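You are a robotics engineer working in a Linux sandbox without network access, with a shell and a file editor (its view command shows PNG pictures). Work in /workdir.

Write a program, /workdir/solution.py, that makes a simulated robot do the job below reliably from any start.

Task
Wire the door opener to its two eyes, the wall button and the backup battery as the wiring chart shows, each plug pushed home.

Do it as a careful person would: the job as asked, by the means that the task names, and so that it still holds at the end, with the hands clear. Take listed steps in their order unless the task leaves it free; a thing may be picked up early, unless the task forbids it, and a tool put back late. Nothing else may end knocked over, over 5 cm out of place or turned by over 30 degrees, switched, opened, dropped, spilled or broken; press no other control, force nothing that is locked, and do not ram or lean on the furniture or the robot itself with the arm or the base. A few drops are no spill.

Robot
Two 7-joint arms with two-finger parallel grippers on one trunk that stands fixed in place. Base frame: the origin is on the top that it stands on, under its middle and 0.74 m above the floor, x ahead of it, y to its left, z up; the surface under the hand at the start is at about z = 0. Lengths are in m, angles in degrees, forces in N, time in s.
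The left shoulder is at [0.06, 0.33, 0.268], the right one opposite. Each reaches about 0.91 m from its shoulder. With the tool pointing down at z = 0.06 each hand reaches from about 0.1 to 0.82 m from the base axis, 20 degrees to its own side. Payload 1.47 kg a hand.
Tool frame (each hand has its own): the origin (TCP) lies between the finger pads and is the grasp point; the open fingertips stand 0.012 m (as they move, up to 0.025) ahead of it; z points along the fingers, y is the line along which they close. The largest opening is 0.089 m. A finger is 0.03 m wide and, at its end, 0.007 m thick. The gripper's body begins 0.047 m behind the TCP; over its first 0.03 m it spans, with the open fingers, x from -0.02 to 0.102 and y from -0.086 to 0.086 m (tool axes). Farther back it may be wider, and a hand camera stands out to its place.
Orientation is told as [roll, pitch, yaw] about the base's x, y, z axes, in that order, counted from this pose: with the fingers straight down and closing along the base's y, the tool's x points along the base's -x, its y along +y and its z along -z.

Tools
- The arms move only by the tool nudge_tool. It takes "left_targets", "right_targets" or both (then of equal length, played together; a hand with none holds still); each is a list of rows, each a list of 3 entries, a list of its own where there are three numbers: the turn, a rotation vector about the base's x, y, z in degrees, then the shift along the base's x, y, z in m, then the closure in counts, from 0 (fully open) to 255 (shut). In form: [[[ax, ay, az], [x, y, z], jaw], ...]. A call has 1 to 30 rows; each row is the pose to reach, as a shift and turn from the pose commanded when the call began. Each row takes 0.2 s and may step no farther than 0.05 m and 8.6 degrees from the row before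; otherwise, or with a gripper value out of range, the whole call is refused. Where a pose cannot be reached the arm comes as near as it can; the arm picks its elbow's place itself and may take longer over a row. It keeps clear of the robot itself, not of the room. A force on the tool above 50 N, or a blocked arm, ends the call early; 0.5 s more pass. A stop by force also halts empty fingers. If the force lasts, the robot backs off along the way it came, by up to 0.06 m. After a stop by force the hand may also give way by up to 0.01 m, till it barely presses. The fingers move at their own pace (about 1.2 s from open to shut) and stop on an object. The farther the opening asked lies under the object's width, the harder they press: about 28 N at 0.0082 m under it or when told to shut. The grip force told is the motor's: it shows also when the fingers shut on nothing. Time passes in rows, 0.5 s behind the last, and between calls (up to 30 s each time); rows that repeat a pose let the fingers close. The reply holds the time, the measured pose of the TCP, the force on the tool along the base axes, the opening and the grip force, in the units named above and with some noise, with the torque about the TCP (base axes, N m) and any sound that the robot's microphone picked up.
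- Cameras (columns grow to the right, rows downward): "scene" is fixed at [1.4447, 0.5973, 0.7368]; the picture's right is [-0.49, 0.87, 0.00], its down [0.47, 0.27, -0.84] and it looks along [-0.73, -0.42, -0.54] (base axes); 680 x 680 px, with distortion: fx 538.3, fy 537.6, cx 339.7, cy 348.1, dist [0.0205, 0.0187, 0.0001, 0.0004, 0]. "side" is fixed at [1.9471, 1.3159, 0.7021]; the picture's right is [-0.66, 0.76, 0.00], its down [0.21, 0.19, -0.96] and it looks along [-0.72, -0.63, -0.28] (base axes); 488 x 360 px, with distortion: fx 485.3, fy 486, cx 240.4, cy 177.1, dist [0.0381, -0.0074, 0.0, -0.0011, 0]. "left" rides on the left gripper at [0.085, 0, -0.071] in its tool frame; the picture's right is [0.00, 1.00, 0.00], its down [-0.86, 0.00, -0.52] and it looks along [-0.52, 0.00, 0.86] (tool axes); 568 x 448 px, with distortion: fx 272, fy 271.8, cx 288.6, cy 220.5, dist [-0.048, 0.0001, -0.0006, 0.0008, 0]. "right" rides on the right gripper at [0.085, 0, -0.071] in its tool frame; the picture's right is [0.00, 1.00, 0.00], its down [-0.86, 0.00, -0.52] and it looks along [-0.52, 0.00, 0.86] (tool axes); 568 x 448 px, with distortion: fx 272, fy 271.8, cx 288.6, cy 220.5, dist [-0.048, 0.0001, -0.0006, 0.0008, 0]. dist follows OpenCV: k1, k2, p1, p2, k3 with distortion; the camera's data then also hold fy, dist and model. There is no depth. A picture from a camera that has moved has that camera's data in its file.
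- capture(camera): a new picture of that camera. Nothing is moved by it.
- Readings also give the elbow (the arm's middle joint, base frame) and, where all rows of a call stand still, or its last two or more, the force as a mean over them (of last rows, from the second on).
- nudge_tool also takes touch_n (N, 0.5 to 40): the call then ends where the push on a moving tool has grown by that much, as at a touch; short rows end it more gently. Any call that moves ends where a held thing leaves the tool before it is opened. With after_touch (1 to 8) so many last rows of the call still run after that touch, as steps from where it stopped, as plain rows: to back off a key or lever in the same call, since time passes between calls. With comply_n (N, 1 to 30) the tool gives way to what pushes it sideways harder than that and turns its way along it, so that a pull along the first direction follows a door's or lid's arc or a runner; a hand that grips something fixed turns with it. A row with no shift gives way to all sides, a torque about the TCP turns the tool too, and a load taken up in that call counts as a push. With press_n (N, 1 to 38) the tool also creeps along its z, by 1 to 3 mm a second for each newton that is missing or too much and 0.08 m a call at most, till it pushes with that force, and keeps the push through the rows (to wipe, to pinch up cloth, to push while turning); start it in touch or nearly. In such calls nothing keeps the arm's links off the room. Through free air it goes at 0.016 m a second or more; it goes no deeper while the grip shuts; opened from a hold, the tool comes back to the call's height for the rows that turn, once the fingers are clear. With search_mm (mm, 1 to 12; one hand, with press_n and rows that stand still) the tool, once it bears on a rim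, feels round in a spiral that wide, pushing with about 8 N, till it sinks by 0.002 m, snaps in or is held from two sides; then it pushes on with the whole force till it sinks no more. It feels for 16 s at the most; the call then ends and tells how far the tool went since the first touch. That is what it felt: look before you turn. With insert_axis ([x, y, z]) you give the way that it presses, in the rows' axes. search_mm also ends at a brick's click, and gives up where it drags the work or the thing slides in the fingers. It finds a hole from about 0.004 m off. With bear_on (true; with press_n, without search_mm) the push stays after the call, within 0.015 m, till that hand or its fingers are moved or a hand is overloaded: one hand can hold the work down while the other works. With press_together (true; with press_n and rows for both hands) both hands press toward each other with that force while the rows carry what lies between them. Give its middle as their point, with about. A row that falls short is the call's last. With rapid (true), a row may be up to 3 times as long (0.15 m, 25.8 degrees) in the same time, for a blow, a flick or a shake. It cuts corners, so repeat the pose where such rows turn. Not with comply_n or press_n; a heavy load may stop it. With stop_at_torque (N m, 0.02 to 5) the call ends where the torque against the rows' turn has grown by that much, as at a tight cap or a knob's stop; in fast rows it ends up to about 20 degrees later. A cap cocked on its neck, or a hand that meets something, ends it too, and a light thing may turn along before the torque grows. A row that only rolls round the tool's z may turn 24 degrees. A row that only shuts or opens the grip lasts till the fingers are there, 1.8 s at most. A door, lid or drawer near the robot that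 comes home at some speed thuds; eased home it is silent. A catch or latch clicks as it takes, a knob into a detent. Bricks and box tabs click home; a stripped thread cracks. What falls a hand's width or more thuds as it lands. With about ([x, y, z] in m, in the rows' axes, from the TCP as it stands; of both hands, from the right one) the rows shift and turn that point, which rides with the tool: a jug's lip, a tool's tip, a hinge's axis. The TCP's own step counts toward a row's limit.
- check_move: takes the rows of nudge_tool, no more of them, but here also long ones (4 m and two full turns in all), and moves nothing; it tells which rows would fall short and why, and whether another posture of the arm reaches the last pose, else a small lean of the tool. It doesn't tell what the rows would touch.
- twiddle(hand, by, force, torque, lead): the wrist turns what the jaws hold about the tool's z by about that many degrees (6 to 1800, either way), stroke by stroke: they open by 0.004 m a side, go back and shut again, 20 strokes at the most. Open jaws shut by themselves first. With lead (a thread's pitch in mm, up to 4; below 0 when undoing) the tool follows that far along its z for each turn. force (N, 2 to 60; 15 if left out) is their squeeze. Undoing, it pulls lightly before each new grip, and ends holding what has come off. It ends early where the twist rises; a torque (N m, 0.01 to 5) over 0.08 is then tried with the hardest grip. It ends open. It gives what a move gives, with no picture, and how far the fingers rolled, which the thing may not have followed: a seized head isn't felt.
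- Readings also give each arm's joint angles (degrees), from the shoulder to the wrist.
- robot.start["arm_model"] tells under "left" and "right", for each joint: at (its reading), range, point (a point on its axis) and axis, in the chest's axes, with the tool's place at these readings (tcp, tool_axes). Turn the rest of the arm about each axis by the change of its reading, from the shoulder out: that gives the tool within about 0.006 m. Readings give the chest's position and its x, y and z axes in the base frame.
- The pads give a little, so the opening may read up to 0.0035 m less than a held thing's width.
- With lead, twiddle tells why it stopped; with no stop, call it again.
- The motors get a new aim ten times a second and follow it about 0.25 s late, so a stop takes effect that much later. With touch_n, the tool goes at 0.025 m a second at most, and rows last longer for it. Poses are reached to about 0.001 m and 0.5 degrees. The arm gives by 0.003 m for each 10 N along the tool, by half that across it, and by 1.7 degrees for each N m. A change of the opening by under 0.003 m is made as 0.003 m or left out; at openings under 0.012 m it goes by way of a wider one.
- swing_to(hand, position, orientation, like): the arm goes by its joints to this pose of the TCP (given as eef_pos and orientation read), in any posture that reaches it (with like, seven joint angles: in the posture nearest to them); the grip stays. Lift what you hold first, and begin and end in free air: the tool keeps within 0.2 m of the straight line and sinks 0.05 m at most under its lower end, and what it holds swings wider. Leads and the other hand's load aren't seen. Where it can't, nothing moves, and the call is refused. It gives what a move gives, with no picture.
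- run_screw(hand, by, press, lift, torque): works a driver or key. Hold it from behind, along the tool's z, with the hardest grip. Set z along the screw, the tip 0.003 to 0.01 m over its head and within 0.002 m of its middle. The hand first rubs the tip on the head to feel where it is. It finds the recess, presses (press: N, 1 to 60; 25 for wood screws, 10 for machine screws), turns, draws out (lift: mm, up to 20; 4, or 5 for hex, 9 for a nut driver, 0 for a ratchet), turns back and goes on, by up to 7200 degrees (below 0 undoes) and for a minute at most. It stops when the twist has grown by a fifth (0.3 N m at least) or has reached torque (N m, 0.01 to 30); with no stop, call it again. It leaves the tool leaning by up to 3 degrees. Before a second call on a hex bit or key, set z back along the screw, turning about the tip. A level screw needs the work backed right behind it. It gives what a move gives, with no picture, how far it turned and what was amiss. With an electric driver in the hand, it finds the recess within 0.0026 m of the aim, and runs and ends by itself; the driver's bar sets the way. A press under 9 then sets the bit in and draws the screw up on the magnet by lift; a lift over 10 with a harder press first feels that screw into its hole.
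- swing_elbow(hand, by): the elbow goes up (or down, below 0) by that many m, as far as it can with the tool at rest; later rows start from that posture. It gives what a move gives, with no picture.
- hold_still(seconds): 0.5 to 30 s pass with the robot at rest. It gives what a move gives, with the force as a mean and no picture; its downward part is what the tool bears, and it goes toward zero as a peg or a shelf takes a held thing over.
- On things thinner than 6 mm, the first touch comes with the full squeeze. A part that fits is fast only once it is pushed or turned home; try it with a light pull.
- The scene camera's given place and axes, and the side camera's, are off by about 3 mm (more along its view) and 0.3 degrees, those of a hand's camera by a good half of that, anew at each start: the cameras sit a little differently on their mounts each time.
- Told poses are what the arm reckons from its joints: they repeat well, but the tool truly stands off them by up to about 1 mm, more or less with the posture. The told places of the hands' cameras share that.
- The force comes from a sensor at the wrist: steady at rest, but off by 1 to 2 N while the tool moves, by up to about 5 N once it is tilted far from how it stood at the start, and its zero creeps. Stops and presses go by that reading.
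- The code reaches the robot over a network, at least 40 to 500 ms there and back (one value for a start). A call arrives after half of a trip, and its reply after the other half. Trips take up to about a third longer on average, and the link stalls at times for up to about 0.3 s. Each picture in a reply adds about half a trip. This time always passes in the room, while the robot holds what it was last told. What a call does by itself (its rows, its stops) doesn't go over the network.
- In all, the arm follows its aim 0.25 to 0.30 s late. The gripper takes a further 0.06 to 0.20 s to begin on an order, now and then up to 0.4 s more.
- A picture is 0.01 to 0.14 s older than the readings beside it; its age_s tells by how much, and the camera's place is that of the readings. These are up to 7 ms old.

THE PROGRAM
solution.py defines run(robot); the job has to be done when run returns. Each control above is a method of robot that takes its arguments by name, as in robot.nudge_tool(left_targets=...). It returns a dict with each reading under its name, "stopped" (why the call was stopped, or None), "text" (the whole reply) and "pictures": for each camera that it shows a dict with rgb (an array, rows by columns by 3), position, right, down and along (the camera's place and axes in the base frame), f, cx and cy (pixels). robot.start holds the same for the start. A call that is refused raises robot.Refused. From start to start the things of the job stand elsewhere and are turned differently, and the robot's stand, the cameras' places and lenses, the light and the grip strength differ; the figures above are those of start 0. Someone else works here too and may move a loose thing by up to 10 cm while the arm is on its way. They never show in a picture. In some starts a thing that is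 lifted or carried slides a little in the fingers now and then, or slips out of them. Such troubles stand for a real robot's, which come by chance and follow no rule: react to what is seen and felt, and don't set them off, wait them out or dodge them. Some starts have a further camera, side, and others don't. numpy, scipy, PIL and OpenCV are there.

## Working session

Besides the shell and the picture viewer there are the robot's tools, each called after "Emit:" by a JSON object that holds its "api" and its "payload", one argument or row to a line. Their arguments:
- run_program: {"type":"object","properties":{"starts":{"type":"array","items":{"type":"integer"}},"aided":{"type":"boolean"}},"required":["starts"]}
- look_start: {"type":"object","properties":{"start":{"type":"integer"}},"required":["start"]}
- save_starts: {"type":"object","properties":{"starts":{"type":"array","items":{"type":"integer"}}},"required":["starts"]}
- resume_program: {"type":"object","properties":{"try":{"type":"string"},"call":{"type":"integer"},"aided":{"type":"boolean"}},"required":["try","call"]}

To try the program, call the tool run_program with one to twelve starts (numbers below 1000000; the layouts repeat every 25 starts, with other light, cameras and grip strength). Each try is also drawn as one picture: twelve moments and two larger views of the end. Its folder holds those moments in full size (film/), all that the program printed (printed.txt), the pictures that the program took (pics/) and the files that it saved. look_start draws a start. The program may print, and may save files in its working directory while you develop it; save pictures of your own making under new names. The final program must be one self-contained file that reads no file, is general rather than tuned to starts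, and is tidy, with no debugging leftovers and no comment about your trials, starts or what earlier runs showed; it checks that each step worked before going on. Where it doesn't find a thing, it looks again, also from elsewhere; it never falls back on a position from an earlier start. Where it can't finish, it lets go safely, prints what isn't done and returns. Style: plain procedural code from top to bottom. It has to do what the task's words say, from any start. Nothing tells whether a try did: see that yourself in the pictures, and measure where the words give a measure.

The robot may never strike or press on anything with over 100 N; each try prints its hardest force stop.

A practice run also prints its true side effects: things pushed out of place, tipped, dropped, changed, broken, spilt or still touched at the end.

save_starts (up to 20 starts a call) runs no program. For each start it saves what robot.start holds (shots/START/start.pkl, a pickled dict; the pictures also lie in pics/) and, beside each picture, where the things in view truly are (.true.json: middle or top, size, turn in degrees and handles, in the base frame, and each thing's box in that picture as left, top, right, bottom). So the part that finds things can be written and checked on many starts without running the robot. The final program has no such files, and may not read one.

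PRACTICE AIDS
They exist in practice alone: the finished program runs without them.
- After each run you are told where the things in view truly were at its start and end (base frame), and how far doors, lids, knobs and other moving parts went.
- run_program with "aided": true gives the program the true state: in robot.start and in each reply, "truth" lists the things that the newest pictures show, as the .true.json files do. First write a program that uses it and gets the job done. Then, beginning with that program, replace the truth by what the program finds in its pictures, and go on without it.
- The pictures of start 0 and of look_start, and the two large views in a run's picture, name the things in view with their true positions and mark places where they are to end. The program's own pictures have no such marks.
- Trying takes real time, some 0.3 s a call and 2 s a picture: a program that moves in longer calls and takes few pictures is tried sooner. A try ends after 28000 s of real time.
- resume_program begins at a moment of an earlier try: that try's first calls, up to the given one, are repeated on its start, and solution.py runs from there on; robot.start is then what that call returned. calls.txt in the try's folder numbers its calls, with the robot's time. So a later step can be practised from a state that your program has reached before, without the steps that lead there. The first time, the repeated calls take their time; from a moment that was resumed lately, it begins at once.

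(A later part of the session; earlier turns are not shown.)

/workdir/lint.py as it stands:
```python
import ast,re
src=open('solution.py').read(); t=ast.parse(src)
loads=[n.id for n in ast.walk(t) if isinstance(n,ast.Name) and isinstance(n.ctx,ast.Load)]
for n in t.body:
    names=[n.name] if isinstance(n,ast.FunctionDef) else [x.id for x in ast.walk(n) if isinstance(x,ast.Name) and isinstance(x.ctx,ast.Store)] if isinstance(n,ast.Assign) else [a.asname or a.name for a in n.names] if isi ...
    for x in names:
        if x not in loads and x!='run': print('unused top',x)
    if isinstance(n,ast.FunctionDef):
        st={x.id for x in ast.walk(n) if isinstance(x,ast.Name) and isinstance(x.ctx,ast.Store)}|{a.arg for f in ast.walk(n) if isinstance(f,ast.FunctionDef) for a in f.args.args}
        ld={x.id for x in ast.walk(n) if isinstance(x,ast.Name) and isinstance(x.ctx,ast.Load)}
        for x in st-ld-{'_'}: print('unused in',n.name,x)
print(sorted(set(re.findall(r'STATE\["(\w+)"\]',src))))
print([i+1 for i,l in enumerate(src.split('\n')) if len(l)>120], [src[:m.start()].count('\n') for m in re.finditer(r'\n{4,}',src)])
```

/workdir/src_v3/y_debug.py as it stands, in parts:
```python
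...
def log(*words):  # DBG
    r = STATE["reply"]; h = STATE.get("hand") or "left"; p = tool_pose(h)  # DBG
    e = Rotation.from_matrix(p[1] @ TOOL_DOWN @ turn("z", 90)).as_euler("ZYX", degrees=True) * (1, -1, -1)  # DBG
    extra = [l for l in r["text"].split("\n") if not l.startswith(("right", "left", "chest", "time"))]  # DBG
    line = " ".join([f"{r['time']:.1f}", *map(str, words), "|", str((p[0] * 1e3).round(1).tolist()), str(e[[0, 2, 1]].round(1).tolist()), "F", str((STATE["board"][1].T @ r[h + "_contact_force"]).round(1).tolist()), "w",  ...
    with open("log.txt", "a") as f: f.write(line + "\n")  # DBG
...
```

```bash
cd /workdir && ./sm 022; for d in runs/022*; do r=$(basename $d); ./lg $r | grep "cable\|touch_n': 12.*stopped\|left the tool\|blocked\|pressed.*False\|# grasp.*None" | cut -c1-170 | sed "s/^/$r /"; done; python - <<'E'
import glob,re
for f in sorted(glob.glob('/workdir/runs/022*/log.txt')):
    t=open(f).read()
    print(f.split('/')[3][9:], 'maxF',max(eval(m)[1] for m in re.findall(r' F (\[.*?\]) w',t)), 'rejects',[ (a,b,w) for a,b,w in re.findall(r'# held (\S+) (\S+) (\S+)',t) if not(abs(float(a)-1)<4 and not abs(float(a)-float(b)-1.5)>4 and float(w)<.0156)], 'board',re.findall(r'# board .*\] \S+ (\S+)',t))
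E
```

```text
022_start123418 snaps=8 aims=8 touches=12 spots=2 studies=10 looks=10 refused=0 other= | All eight plugs are home.
022_start200222 snaps=8 aims=8 touches=12 spots=2 studies=10 looks=10 refused=0 other= | All eight plugs are home.
022_start31412 snaps=8 aims=8 touches=10 spots=1 studies=9 looks=9 refused=0 other= | All eight plugs are home.
022_start4020 snaps=8 aims=8 touches=12 spots=2 studies=10 looks=10 refused=0 other= | All eight plugs are home.
022_start52713 snaps=8 aims=8 touches=12 spots=2 studies=10 looks=10 refused=0 other= | All eight plugs are home.
022_start555519 snaps=8 aims=8 touches=16 spots=4 studies=12 looks=12 refused=0 other= | All eight plugs are home.
022_start640116 snaps=8 aims=8 touches=12 spots=2 studies=10 looks=10 refused=0 other= | All eight plugs are home.
022_start710023 snaps=8 aims=8 touches=12 spots=2 studies=10 looks=10 refused=0 other= | All eight plugs are home.
022_start77717 snaps=8 aims=8 touches=12 spots=2 studies=10 looks=10 refused=0 other= | All eight plugs are home.
022_start80314 snaps=8 aims=8 touches=10 spots=1 studies=9 looks=9 refused=0 other= | All eight plugs are home.
022_start98721 snaps=8 aims=8 touches=16 spots=4 studies=13 looks=14 refused=0 other= | All eight plugs are home.
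022_start9915 snaps=8 aims=8 touches=8 spots=0 studies=8 looks=8 refused=0 other= | All eight plugs are home.
022_start200222    # grasp 0 ((13.3), 'cable', [0.0, 0.0, 0.0, 0.0, 0.04, 0.025], 0, 0)
123418 maxF 21.8 rejects [] board ['0.772']
200222 maxF 19.1 rejects [] board ['0.7725']
31412 maxF 22.8 rejects [('1.8774', '0.4804', '0.0156')] board ['0.6936']
4020 maxF 20.9 rejects [] board ['0.7723']
52713 maxF 19.9 rejects [] board ['0.6833']
555519 maxF 17.7 rejects [] board ['0.739']
640116 maxF 27.4 rejects [('1.3959', '-8.2813', '0.0151'), ('1.0146', '-4.8201', '0.0151')] board ['0.7894']
710023 maxF 20.4 rejects [('3.5468', '-2.5686', '0.0148')] board ['0.7207']
77717 maxF 22.4 rejects [] board ['0.7414']
80314 maxF 21.9 rejects [] board ['0.6928']
98721 maxF 18.7 rejects [('-9.3747', 'nan', '0.0152'), ('3.0937', '-2.4091', '0.0152'), ('-5.5739', 'nan', '0.0152')] board ['0.7286']
9915 maxF 23.5 rejects [] board ['0.7857']
```

View /workdir/runs/022_start200222/film.png

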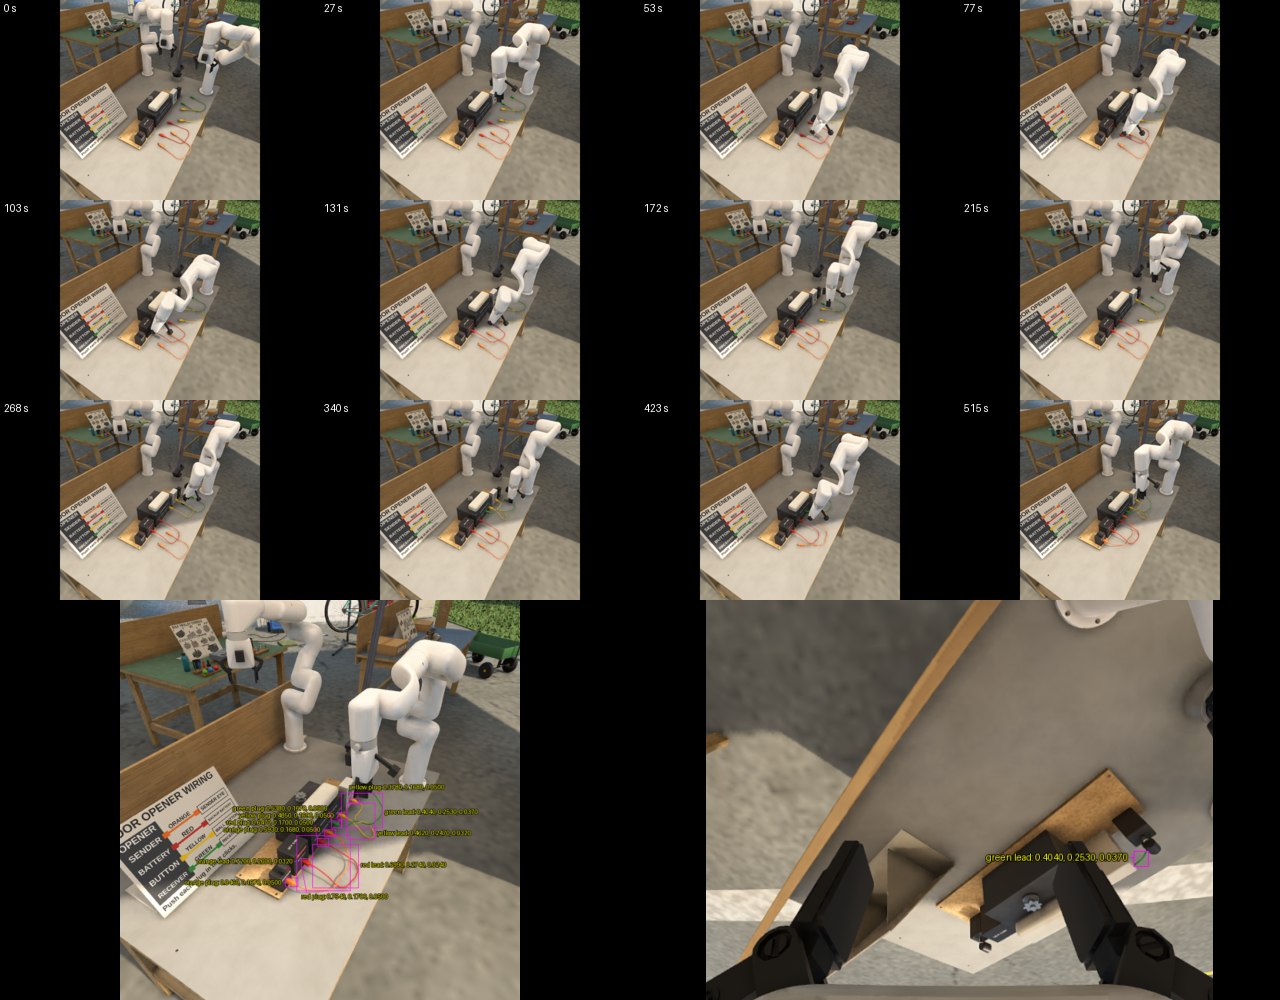

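```bash
cd /workdir && ls && ls runs | tail -15 && cat build.sh && wc -l src/*.py solution.py
```

```text
build.sh
far.py
faults.py
fz.py
geo.py
kin.py
lg
lib0.py
lint.py
load.py
mktest.py
mont.py
pf.py
pics
pit.py
runs
shots
show.py
sm
solution.py
src
src_v1
src_v2
src_v3
start0
stats1.py
t1.py
t10.py
t11.py
t12.py
t13.py
t14.py
t15.py
t16.py
t17.py
t18.py
t2.py
t20.py
t3.py
t4.py
t5.py
t6.py
t7.py
t8.py
t9.py
tt.py
v
x1.py
019_start7
020_start7
021_start7
022_start123418
022_start200222
022_start31412
022_start4020
022_start52713
022_start555519
022_start640116
022_start710023
022_start77717
022_start80314
022_start98721
022_start9915
#!/bin/bash
cd /workdir
if [ "$1" = final ]; then cat $(ls src/*.py | grep -v y_debug) | grep -v '# DBG$' > solution.py; else cat src/*.py > solution.py; fi
python -c "import ast;ast.parse(open('solution.py').read())" && wc -l solution.py
   162 src/a_head.py
   118 src/b_pict.py
    89 src/c_board.py
   163 src/d_plug.py
   194 src/e_arm.py
    52 src/f_setup.py
   225 src/g_pick.py
   112 src/h_plug.py
    26 src/y_debug.py
   125 src/z_run.py
  1266 solution.py
  2532 total
```

```bash
cd /workdir && cat runs/022_start98721/printed.txt | cut -c1-200 | head -150
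```

```text
All eight plugs are home.
```

```bash
cd /workdir && cat lg sm; ls runs/022_start98721 | head -30; ./lg runs/022_start98721 | cut -c1-180 | head -140
```

```text
#!/bin/bash
grep -v "# view" /workdir/runs/$1/log.txt | sed "s/ J \[[^]]*\]//; s/nudge_tool//; s/stops so far: [0-9]*, the hardest at [0-9]* N//; s/the force on the tool changed.*/touch/; s/(the readings are.*//; s/'\(left\|right\)_targets'/n/; s/np.float64//g; s/(\(right\|left\) hand)//" | cut -c1-200
#!/bin/bash
# one-line summaries of runs: sm 014
cd /workdir/runs
for d in $1*; do
  echo "$d snaps=$(grep -c 'heard.*snap' $d/log.txt) aims=$(grep -c '# aim' $d/log.txt) touches=$(grep -c '# touch' $d/log.txt) spots=$(grep -c '# spot' $d/log.txt) studies=$(grep -c '# study' $d/log.txt) looks=$(grep -c '# plugs' $d/log.txt) refused=$(grep -c '# refused' $d/log.txt) other=$(grep -o 'heard: [a-z, ]*' $d/log.txt | grep -v 'heard: snap' | sort | uniq -c | tr -s ' \n' ' ') | $(tail -1 $d/printed.txt)"
done
calls.txt
film
film.png
log.txt
pics
printed.txt
solution.py
viewsgrep: /workdir/runs/runs/022_start98721/log.txt: No such file or directory
```

```bash
cd /workdir && ./build.sh final && python lint.py && sed -n 1,420p solution.py
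```

```text
1218 solution.py
['board', 'by_cable', 'cleared', 'firm', 'hand', 'home', 'jaw', 'missed', 'model', 'mount', 'reply', 'rig', 'robot', 'snapped', 'tools']
[] []
"""Wire the door opener: eight plugs, each picked from the table and pushed into its socket.

Everything is reckoned in the board's frame: the origin lies on the table under the middle of
the opener's front, x runs along that front, y points out of it and z is up. A plug's frame has
its origin in the middle of the shoulder that seats on the socket and y toward the cable, so a
plug that is home stands unturned at its socket. A pose is a pair (position, rotation matrix).
"""
import itertools

import cv2
import numpy as np
from scipy import ndimage
from scipy.spatial import cKDTree
from scipy.spatial.transform import Rotation

# ---------------------------------------------------------------- the things of the job

# Sockets: place along the front and kind of connector.
SOCKETS = {
    "receiver eye": (-0.280, "jack"),
    "wall button": (-0.188, "modular"),
    "opener BUTTON": (-0.081, "modular"),
    "opener RECEIVER": (-0.027, "jack"),
    "opener SENDER": (0.027, "jack"),
    "opener BATTERY": (0.081, "barrel"),
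    "backup battery": (0.188, "barrel"),
    "sender eye": (0.280, "jack"),
}
# The wiring chart. The inner leads come first, so that the outer ones hang round them.
CHART = {
    "red": ("opener BATTERY", "backup battery"),
    "yellow": ("opener BUTTON", "wall button"),
    "green": ("opener RECEIVER", "receiver eye"),
    "orange": ("opener SENDER", "sender eye"),
}
# The order of work: a lead that gave trouble gets a second turn once its neighbour is out of the way.
TURNS = ("red", "yellow", "red", "green", "yellow", "orange")
SOCKET_Z = 0.050
TIP_LENGTH = {"jack": 0.014, "barrel": 0.010, "modular": 0.013}
HOLE = {"jack": (0.0040, 0.0040), "barrel": (0.0060, 0.0060), "modular": (0.0125, 0.0085)}
HUES = {"red": (-25, 11), "orange": (11, 38), "yellow": (38, 78), "green": (90, 170)}
PLUG_HALF = 0.0075
PLUG_LENGTH = 0.040
CABLE_LENGTH = 0.34

# The board and what stands on it, as boxes (x0, x1, y0, y1, z0, z1).
BOXES = np.array([
    (-0.330, 0.330, -0.180, 0.000, 0.000, 0.012),    # board
    (-0.125, 0.125, -0.160, 0.000, 0.012, 0.132),    # opener
    (-0.105, 0.105, -0.140, -0.012, 0.132, 0.174),   # lamp and sprocket
    (0.143, 0.233, -0.070, 0.000, 0.012, 0.112),     # battery
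    (-0.223, -0.153, -0.040, 0.002, 0.012, 0.132),   # wall button
    (0.254, 0.308, -0.045, 0.004, 0.012, 0.120),     # sender eye
    (-0.308, -0.254, -0.045, 0.004, 0.012, 0.120),   # receiver eye
])

# Contrasts by which the board is known from above: the kind of shade, a patch (x0, x1, y0, y1, z)
# that has more of it and a patch that has less.
LANDMARKS = [
    ("grey", (-0.09, 0.09, -0.075, -0.050, 0.165), (-0.12, 0.12, -0.155, -0.140, 0.132)),
    ("grey", (-0.09, 0.09, -0.045, -0.020, 0.165), (-0.12, 0.12, -0.004, -0.002, 0.100)),
    ("grey", (0.00, 0.09, -0.075, -0.020, 0.165), (0.15, 0.23, -0.065, -0.005, 0.112)),
    ("grey", (-0.219, -0.157, -0.036, -0.004, 0.132), (-0.123, -0.121, -0.150, -0.010, 0.110)),
    ("grey", (-0.219, -0.157, -0.036, -0.004, 0.132), (-0.303, -0.259, -0.040, -0.004, 0.070)),
    ("grey", (-0.12, 0.12, -0.215, -0.190, 0.000), (-0.12, 0.12, -0.158, -0.150, 0.120)),
    ("cork", (-0.325, -0.14, -0.175, -0.080, 0.012), (-0.33, -0.14, -0.215, -0.190, 0.000)),
    ("cork", (0.140, 0.325, -0.175, -0.090, 0.012), (0.14, 0.33, 0.010, 0.030, 0.000)),
]

# ---------------------------------------------------------------- the hand

HANDS = ("left", "right")
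TOOL_DOWN = np.diag([-1.0, 1.0, -1.0])
FULL_OPENING, OPENING = 0.0888, 0.025
FINGER_HALF = 0.015
FINGER_TIP = 0.0245
CAMERA_PLACE = np.array([0.085, 0.0, -0.071])
WRIST_BACK, WRIST_ASIDE = 0.247, 0.076
EASY_STRETCH, EASY_NEARNESS = 0.635, 0.222
TILT = 19
SIDEWAYS_GIVE = 0.00022
SNAG_FORCE = 12
# Where a plug's tip is tried, to the side of and above the socket's middle, till it goes in.
PROBES = [(0, -0.0002), (0.002, 0), (-0.002, 0), (0, 0.002), (0, -0.0024),
          (0.0025, 0.0025), (-0.0025, 0.0025), (0.0025, -0.003), (-0.0025, -0.003)]
# The hand behind its fingers, as boxes in the tool frame.
HAND_BOXES = [
    (-0.015, 0.015, -0.026, 0.026, -0.020, 0.024),   # fingers
    (-0.012, 0.012, -0.064, 0.064, -0.065, -0.030),  # knuckles
    (-0.022, 0.031, -0.051, 0.051, -0.150, -0.047),  # body
    (-0.055, -0.030, -0.017, 0.017, -0.120, -0.082),  # plug box
    (0.030, 0.107, -0.018, 0.018, -0.100, -0.067),   # camera
    (-0.045, 0.045, -0.045, 0.045, -0.250, -0.150),  # wrist
]
# Edges of an open finger as the hand's camera sees them (tool frame), with the finger to their right.
FINGER_EDGES = np.array([
    [(0.0164, 0.0466, 0.0100), (0.0164, 0.0502, 0.0100)],
    [(0.0164, 0.0517, 0.0087), (0.0164, 0.0517, -0.0043)],
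    [(-0.0103, 0.0443, 0.0101), (0.0127, 0.0443, 0.0101)],
    [(-0.0131, 0.0444, -0.0233), (-0.0131, 0.0444, 0.0067)],
])

STATE = {}


# ---------------------------------------------------------------- geometry

def turn(axis, degrees):
    return Rotation.from_euler(axis, degrees, degrees=True).as_matrix()


def unit(vectors):
    return vectors / (np.linalg.norm(vectors, axis=-1, keepdims=True) + 1e-12)


def wrap(degrees):
    return (degrees + 180.0) % 360.0 - 180.0


def place(pose, points):
    return np.asarray(points) @ pose[1].T + pose[0]


def chain(outer, inner):
    return place(outer, inner[0]), outer[1] @ inner[1]


def inverse(pose):
    return -pose[1].T @ pose[0], pose[1].T


def shifted(pose, shift):
    return pose[0] + shift, pose[1]


def posed(numbers):
    """The pose of (x, y, z, yaw, pitch, roll); a positive pitch raises a plug's cable end."""
    return np.array(numbers[:3], float), turn("ZXY", numbers[3:6])


def angles(rotation):
    return Rotation.from_matrix(rotation).as_euler("ZXY", degrees=True)


def corners(box):
    return np.array(list(itertools.product(box[0:2], box[2:4], box[4:6])))


def grid(*axes):
    return np.stack(np.meshgrid(*axes, indexing="ij"), -1).astype(float)


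def filled(box, spacing):
    """Points that fill the box, no farther apart than the spacing."""
    axes = [np.linspace(low, high, int(np.ceil((high - low) / spacing)) + 1) for low, high in np.reshape(box, (3, 2))]
    return grid(*axes).reshape(-1, 3)


def socket_point(name):
    return np.array([SOCKETS[name][0], 0.0, SOCKET_Z])


# ---------------------------------------------------------------- pictures

def make_view(picture):
    """A picture with its camera, white-balanced and split into brightness and the leads' colours."""
    rgb = picture["rgb"].astype(np.float32)
    some = rgb[::4, ::4].reshape(-1, 3)
    top = some.max(1)
    plain = some[(top > 60) & (top < 245) & (top - some.min(1) < 0.3 * top)]
    if len(plain) > 200:
        rgb /= np.median(plain / plain.mean(1, keepdims=True), 0)
    hue, saturation, value = cv2.split(cv2.cvtColor(cv2.GaussianBlur(rgb, (0, 0), 0.6), cv2.COLOR_RGB2HSV))
    hue = (hue + 60) % 360 - 60
    glare = np.clip((picture["rgb"][..., 0].astype(np.float32) - 240) / 15, 0, 1)
    hue = np.where((hue > 0) & (hue < 80), hue * (1 - 0.14 * glare), hue)
    tint = saturation * value / (value + 25)
    axes = np.array([picture["right"], picture["down"], picture["along"]], float)
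    view = {
        "camera": (np.array(picture["position"], float), Rotation.from_matrix(axes.T).as_matrix()),
        "focal": np.array([picture["f"], picture.get("fy", picture["f"])]),
        "centre": np.array([picture["cx"], picture["cy"]]),
        "dist": np.array(picture.get("dist", np.zeros(5)), float),
        "grey": rgb.mean(2),
        "cork": ((hue > 26) & (hue < 44) & (saturation > 0.22) & (saturation < 0.62)).astype(np.float32),
        "open": np.ones(hue.shape, np.float32),
        "tint": {colour: tint * ((hue > low) & (hue <= high)) for colour, (low, high) in HUES.items()},
    }
    return view


def project(view, points):
    """Pixels of the points; those out of the lens's field land far outside the picture."""
    local = (np.asarray(points, float) - view["camera"][0]) @ view["camera"][1]
    depth = np.maximum(local[..., 2], 1e-3)
    x, y = local[..., 0] / depth, local[..., 1] / depth
    k1, k2, p1, p2, k3 = view["dist"][:5]
    r2 = np.minimum(x * x + y * y, 3.0)
    scale = 1 + r2 * (k1 + r2 * (k2 + r2 * k3))
    near = r2 < 3.0
    u = x * scale + near * (2 * p1 * x * y + p2 * (r2 + 2 * x * x))
    v = y * scale + near * (2 * p2 * x * y + p1 * (r2 + 2 * y * y))
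    pixels = np.stack([u, v], -1) * view["focal"] + view["centre"]
    return np.where(local[..., 2:] > 1e-3, np.clip(pixels, -4000, 4000), -4000.0)


def sample(image, pixels):
    flat = pixels.reshape(-1, 2)
    values = ndimage.map_coordinates(image, [flat[:, 1], flat[:, 0]], order=1, cval=0.0)
    return values.reshape(pixels.shape[:-1])


def coloured(view, colour, pixels):
    return np.clip((sample(view["tint"][colour], pixels) - 0.16) / 0.14, 0, 1)


def fill_hull(image, pixels, value):
    hull = cv2.convexHull(np.round(pixels * 16).astype(np.int32))
    cv2.fillConvexPoly(image, hull, value, cv2.LINE_8, 4)


def hide_hand(view, tool, opening):
    """Mark the part of a hand camera's picture that the hand itself covers."""
    tip = FINGER_TIP - 0.013 * (opening / FULL_OPENING) ** 3
    half = opening / 2
    parts = [corners((-0.017, 0.017, half - 0.001, half + 0.010, tip - 0.040, tip + 0.002)),
             corners((-0.017, 0.012, half - 0.001, half + 0.017, tip - 0.045, tip - 0.009)),
             np.vstack([corners((-0.015, 0.015, half, half + 0.020, tip - 0.050, tip - 0.033)),
                        corners((-0.012, 0.012, half, half + 0.055, tip - 0.085, tip - 0.062))])]
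    for part, side in itertools.product(parts, (1, -1)):
        fill_hull(view["open"], project(view, place(tool, part * (1, side, 1))), 0)
    body = project(view, place(tool, (0.033, 0.0, -0.044)))[1]
    view["open"][int(body) - 8:] = 0


def find_edges(image, pixels, normals, reach):
    """Along each normal, the offset in pixels and the height of the nearest strong fall in the image."""
    steps = np.arange(-reach - 1.0, reach + 1.01, 0.5)
    profile = sample(image, pixels[:, None] + steps[:, None] * normals[:, None])
    fall = -ndimage.gaussian_filter1d(profile, 1.6, axis=1, order=1, mode="nearest")
    best = np.argmax((fall * np.exp(-0.5 * (steps / reach) ** 2))[:, 2:-2], 1) + 2
    rows = np.arange(len(pixels))
    best = np.clip(best + np.argmax([fall[rows, best + k] for k in (-1, 0, 1)], 0) - 1, 1, len(steps) - 2)
    before, peak, after = (fall[rows, best + k] for k in (-1, 0, 1))
    bend = np.minimum(before - 2 * peak + after, -1e-6)
    return steps[best] + 0.5 * np.clip(0.5 * (before - after) / bend, -1, 1), peak


def robust_step(misses, guess, prior, spread, weights, scale):
    """One Gauss-Newton step on the weighted misses (pixels), held toward the prior by its spread."""
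    now = misses(guess)
    slopes = np.stack([(misses(guess + step) - now) / 0.01 for step in np.diag(spread * 0.01)], 1)
    weights = weights / (1 + (now / scale) ** 2) ** 2
    normal = slopes.T @ (slopes * weights[:, None]) + np.eye(len(guess))
    pull = slopes.T @ (weights * now) + (guess - prior) / spread
    return guess - np.linalg.solve(normal, pull) * spread


def mount_shift(views):
    """How far the hand's camera sits from its told place (tool frame), judged by the open fingers."""
    view = dict(views[0], camera=chain(inverse(views[0]["tool"]), views[0]["camera"]))
    bright = np.sort([v["grey"] / np.median(v["grey"]) for v in views], 0)[-1]
    dark = -np.sqrt(cv2.GaussianBlur(bright, (0, 0), 0.7))
    points, normals = [], []
    for (first, last), side in itertools.product(FINGER_EDGES, (1, -1)):
        line = np.linspace(first, last, 8) * (1, side, 1)
        along = unit(np.diff(project(view, line[[0, -1]]), axis=0))[0]
        points.append(line)
        normals.append(np.tile(side * np.array([along[1], -along[0]]), (8, 1)))
    points, normals = np.vstack(points), np.vstack(normals)
    shift = np.zeros(3)
    for reach in (10, 8, 5, 3, 2):
        pixels = project(view, points - shift)
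        offsets, falls = find_edges(dark, pixels, normals, reach)
        edges = pixels + offsets[:, None] * normals
        for _ in range(3):
            shift = robust_step(lambda s: ((project(view, points - s) - edges) * normals).sum(1), shift,
                                np.zeros(3), np.full(3, 0.002), np.clip(falls / 0.02, 0, 1), 0.6 * reach)
    return shift


# ---------------------------------------------------------------- finding the board

def spot_board(views):
    """The board's rough pose in the views' frame, and how well it fits (0 to 1)."""
    cell, low = 0.004, np.array([-0.5, -1.3])
    xs, ys = low[0] + cell * np.arange(525), low[1] + cell * np.arange(650)

    def patch(shade, x0, x1, y0, y1, height):
        total, seen = 0.0, 1e-6
        for view in views:
            pixels = project(view, grid(xs, ys, [height])[:, :, 0])
            visible = sample(view["open"], pixels)
            image = view["cork"] if shade == "cork" else np.log(view["grey"] + 20)
            total, seen = total + visible * sample(image, pixels), seen + visible
        points = grid(np.linspace(x0, x1, 5), np.linspace(y0, y1, 3)).reshape(-1, 2)
        return np.stack([total / seen, np.ones_like(total)], -1) * np.minimum(seen, 2)[..., None], points

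    def level(layer, points, places, yaw):
        cells = np.rint((places[:, None] + points @ turn("z", yaw)[:2, :2].T - low) / cell).astype(int)
        total, seen = layer[cells[..., 0], cells[..., 1]].mean(1).T
        return total / (seen + 1e-6), seen

    def best_of(places, yaws):
        scores = np.zeros((len(yaws), len(places)))
        for (row, yaw), pair in itertools.product(enumerate(yaws), pairs):
            (more, seen_more), (less, seen_less) = (level(*side, places, yaw) for side in pair)
            scores[row] += np.tanh(1.5 * (more - less)) * np.sqrt(np.minimum(seen_more, seen_less) / 2) / len(pairs)
        row, column = np.unravel_index(scores.argmax(), scores.shape)
        return places[column], yaws[row], scores.max()

    pairs = [(patch(shade, *more), patch(shade, *less)) for shade, more, less in LANDMARKS]
    middle, yaw, fit = best_of(grid(np.arange(0.0, 1.1, 0.02), np.arange(-0.8, 0.8, 0.02)).reshape(-1, 2),
                               np.arange(-180, 180, 8.0))
    near = np.arange(-0.03, 0.031, 0.002)
    middle, yaw, fit = best_of(middle + grid(near, near).reshape(-1, 2), yaw + np.arange(-10, 10.1, 0.5))
    return posed([*middle, 0, yaw, 0, 0]), fit


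FACE_CELL = 0.00025


def socket_pattern(name, half_width, half_height):
    """A socket as it looks on its front: a plate, a bright rim and a dark hole."""
    width, height = HOLE[SOCKETS[name][1]]
    x, z = np.abs(grid(*(FACE_CELL * np.arange(-n, n + 1) for n in (half_width, half_height)))).transpose(2, 0, 1)
    outside = np.hypot(x, z) - width / 2 if width == height else np.maximum(x - width / 2, z - height / 2)
    pattern = np.where(np.maximum(x, z) < 0.0125, 0.0, 1.2 if name == "wall button" else -0.3)
    pattern = np.where(outside < 0, -0.6, np.where(outside < 0.0009, 1.2, pattern))
    return ndimage.gaussian_filter(pattern, (1.8, 2.4)).astype(np.float32)


def socket_match(view, name, reach, half_width=0.016, half_height=0.016):
    """How like the socket the front looks at shifts (x, z) within reach; None where it is hidden."""
    cells = [int(round(size / FACE_CELL)) for size in (reach, half_width, half_height)]
    xs, zs = (FACE_CELL * np.arange(-cells[0] - n, cells[0] + n + 1) for n in cells[1:])
    pixels = project(view, socket_point(name) + grid(xs, [0], zs)[:, 0])
    sight = unit(view["camera"][0] - socket_point(name))
    core = pixels[cells[0]:-cells[0], cells[0]:-cells[0]]
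    if sample(view["open"], core).mean() < 0.97 or sight[1] < 0.33 or abs(sight[0]) > 0.6:
        return None
    front = np.log(sample(view["grey"], pixels) + 12).astype(np.float32)
    return cv2.matchTemplate(front, socket_pattern(name, *cells[1:]), cv2.TM_CCOEFF_NORMED)


def match_at(view, name, match, points):
    """The match's value for the socket standing at each of the points."""
    eye = view["camera"][0]
    on_front = eye + (points - eye) * (eye[1] / (eye[1] - points[..., 1:2])) - socket_point(name)
    return sample(match, on_front[..., [2, 0]] / FACE_CELL + len(match) // 2)


def fit_sockets(views, reach, step):
    """The board's pose in the views' frame, to a step of so many m, and how well each socket fits."""
    matches = [(view, name, socket_match(view, name, 1.6 * reach)) for view in views for name in SOCKETS]
    matches = [entry for entry in matches if entry[2] is not None]
    span = np.arange(-reach, reach + step / 2, step)
    shifts = grid(span, span, span)
    scores = []
    for view, name, match in matches:
        points = socket_point(name) + shifts * (1, 1, 0)
        points[..., 1] += shifts[..., 2] * SOCKETS[name][0] / 0.3
        scores.append(match_at(view, name, match, points).ravel())
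    if not scores:
        return posed(np.zeros(6)), []
    best = np.sum(scores, 0).argmax()
    x, y, swing = shifts.reshape(-1, 3)[best]
    return posed([x, y, 0, np.degrees(swing / 0.3), 0, 0]), [score[best] for score in scores]


# ---------------------------------------------------------------- finding the plugs

def plug_parts():
    """Points that span a plug's body and its strain relief (plug frame)."""
    def section(y, half, radius):
        around = np.radians(np.arange(11.25, 360, 22.5))
        rim = np.stack([np.cos(around), 0 * around, np.sin(around)], 1)
        return np.sign(rim) * (half - radius) + radius * rim + (0, y, 0)

    body = [section(0.0, 0.0068, 0.002), section(0.001, PLUG_HALF, 0.0025),
            section(0.026, PLUG_HALF, 0.0025), section(0.030, 0.0045, 0.003)]
    return np.vstack(body), np.vstack([section(0.029, 0.004, 0.004), section(PLUG_LENGTH, 0.0028, 0.0028)])


PLUG_PARTS = plug_parts()


def outline(view, pose):
    """Points on a plug's outline in the view (plug frame) and the outward normals in the picture."""
    pixels = [project(view, place(pose, part)).astype(np.float32) for part in PLUG_PARTS]
    points, normals = [], []
    for part, own, other in zip(PLUG_PARTS, pixels, pixels[::-1]):
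        loop = cv2.convexHull(own, returnPoints=False)[:, 0]
        loop = np.append(loop, loop[0])
        run = np.append(0, np.cumsum(np.linalg.norm(np.diff(own[loop], axis=0), axis=1)))
        marks = np.linspace(0, run[-1], 44 if part is PLUG_PARTS[0] else 14, endpoint=False)
        on_loop = np.stack([np.interp(marks, run, axis) for axis in part[loop].T], 1)
        along = unit(np.diff(own[loop], axis=0))[np.clip(np.searchsorted(run, marks, "right") - 1, 0, len(loop) - 2)]
        cover = cv2.convexHull(other)
        free = np.array([cv2.pointPolygonTest(cover, tuple(pixel), True) < -1
                         for pixel in project(view, place(pose, on_loop))]) & (on_loop[:, 1] < 0.039)
        points.append(on_loop[free])
        normals.append(along[free, ::-1] * (1, -1))
    return np.vstack(points), np.vstack(normals)


def plug_likeness(views, colour, pose):
    """How like a plug in this pose the pictures look (about 0 to 1)."""
    total, seen = 0.0, 0.0
    for view in views:
        points, normals = outline(view, pose)
        pixels = project(view, place(pose, points))
        step = normals * max(1.5, 0.0022 * view["focal"][0] / np.linalg.norm(pose[0] - view["camera"][0]))
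        visible = sample(view["open"], pixels + step) * sample(view["open"], pixels - step)
        inner = sample(view["tint"][colour], pixels - np.where(points[:, 1:2] > 0.030, 0.6, 1.0) * step)
        outer = sample(view["tint"][colour], pixels + step)
        strong = max(0.4, np.quantile(inner, 0.7) if len(inner) else 0.0)
        contrast = (np.clip(inner / strong - 0.3, 0, 0.3) - np.clip(outer / strong - 0.4, 0, 0.3)) / 0.3
        total, seen = total + (visible * contrast).sum(), seen + visible.sum()
    return total / max(seen, 30)
```

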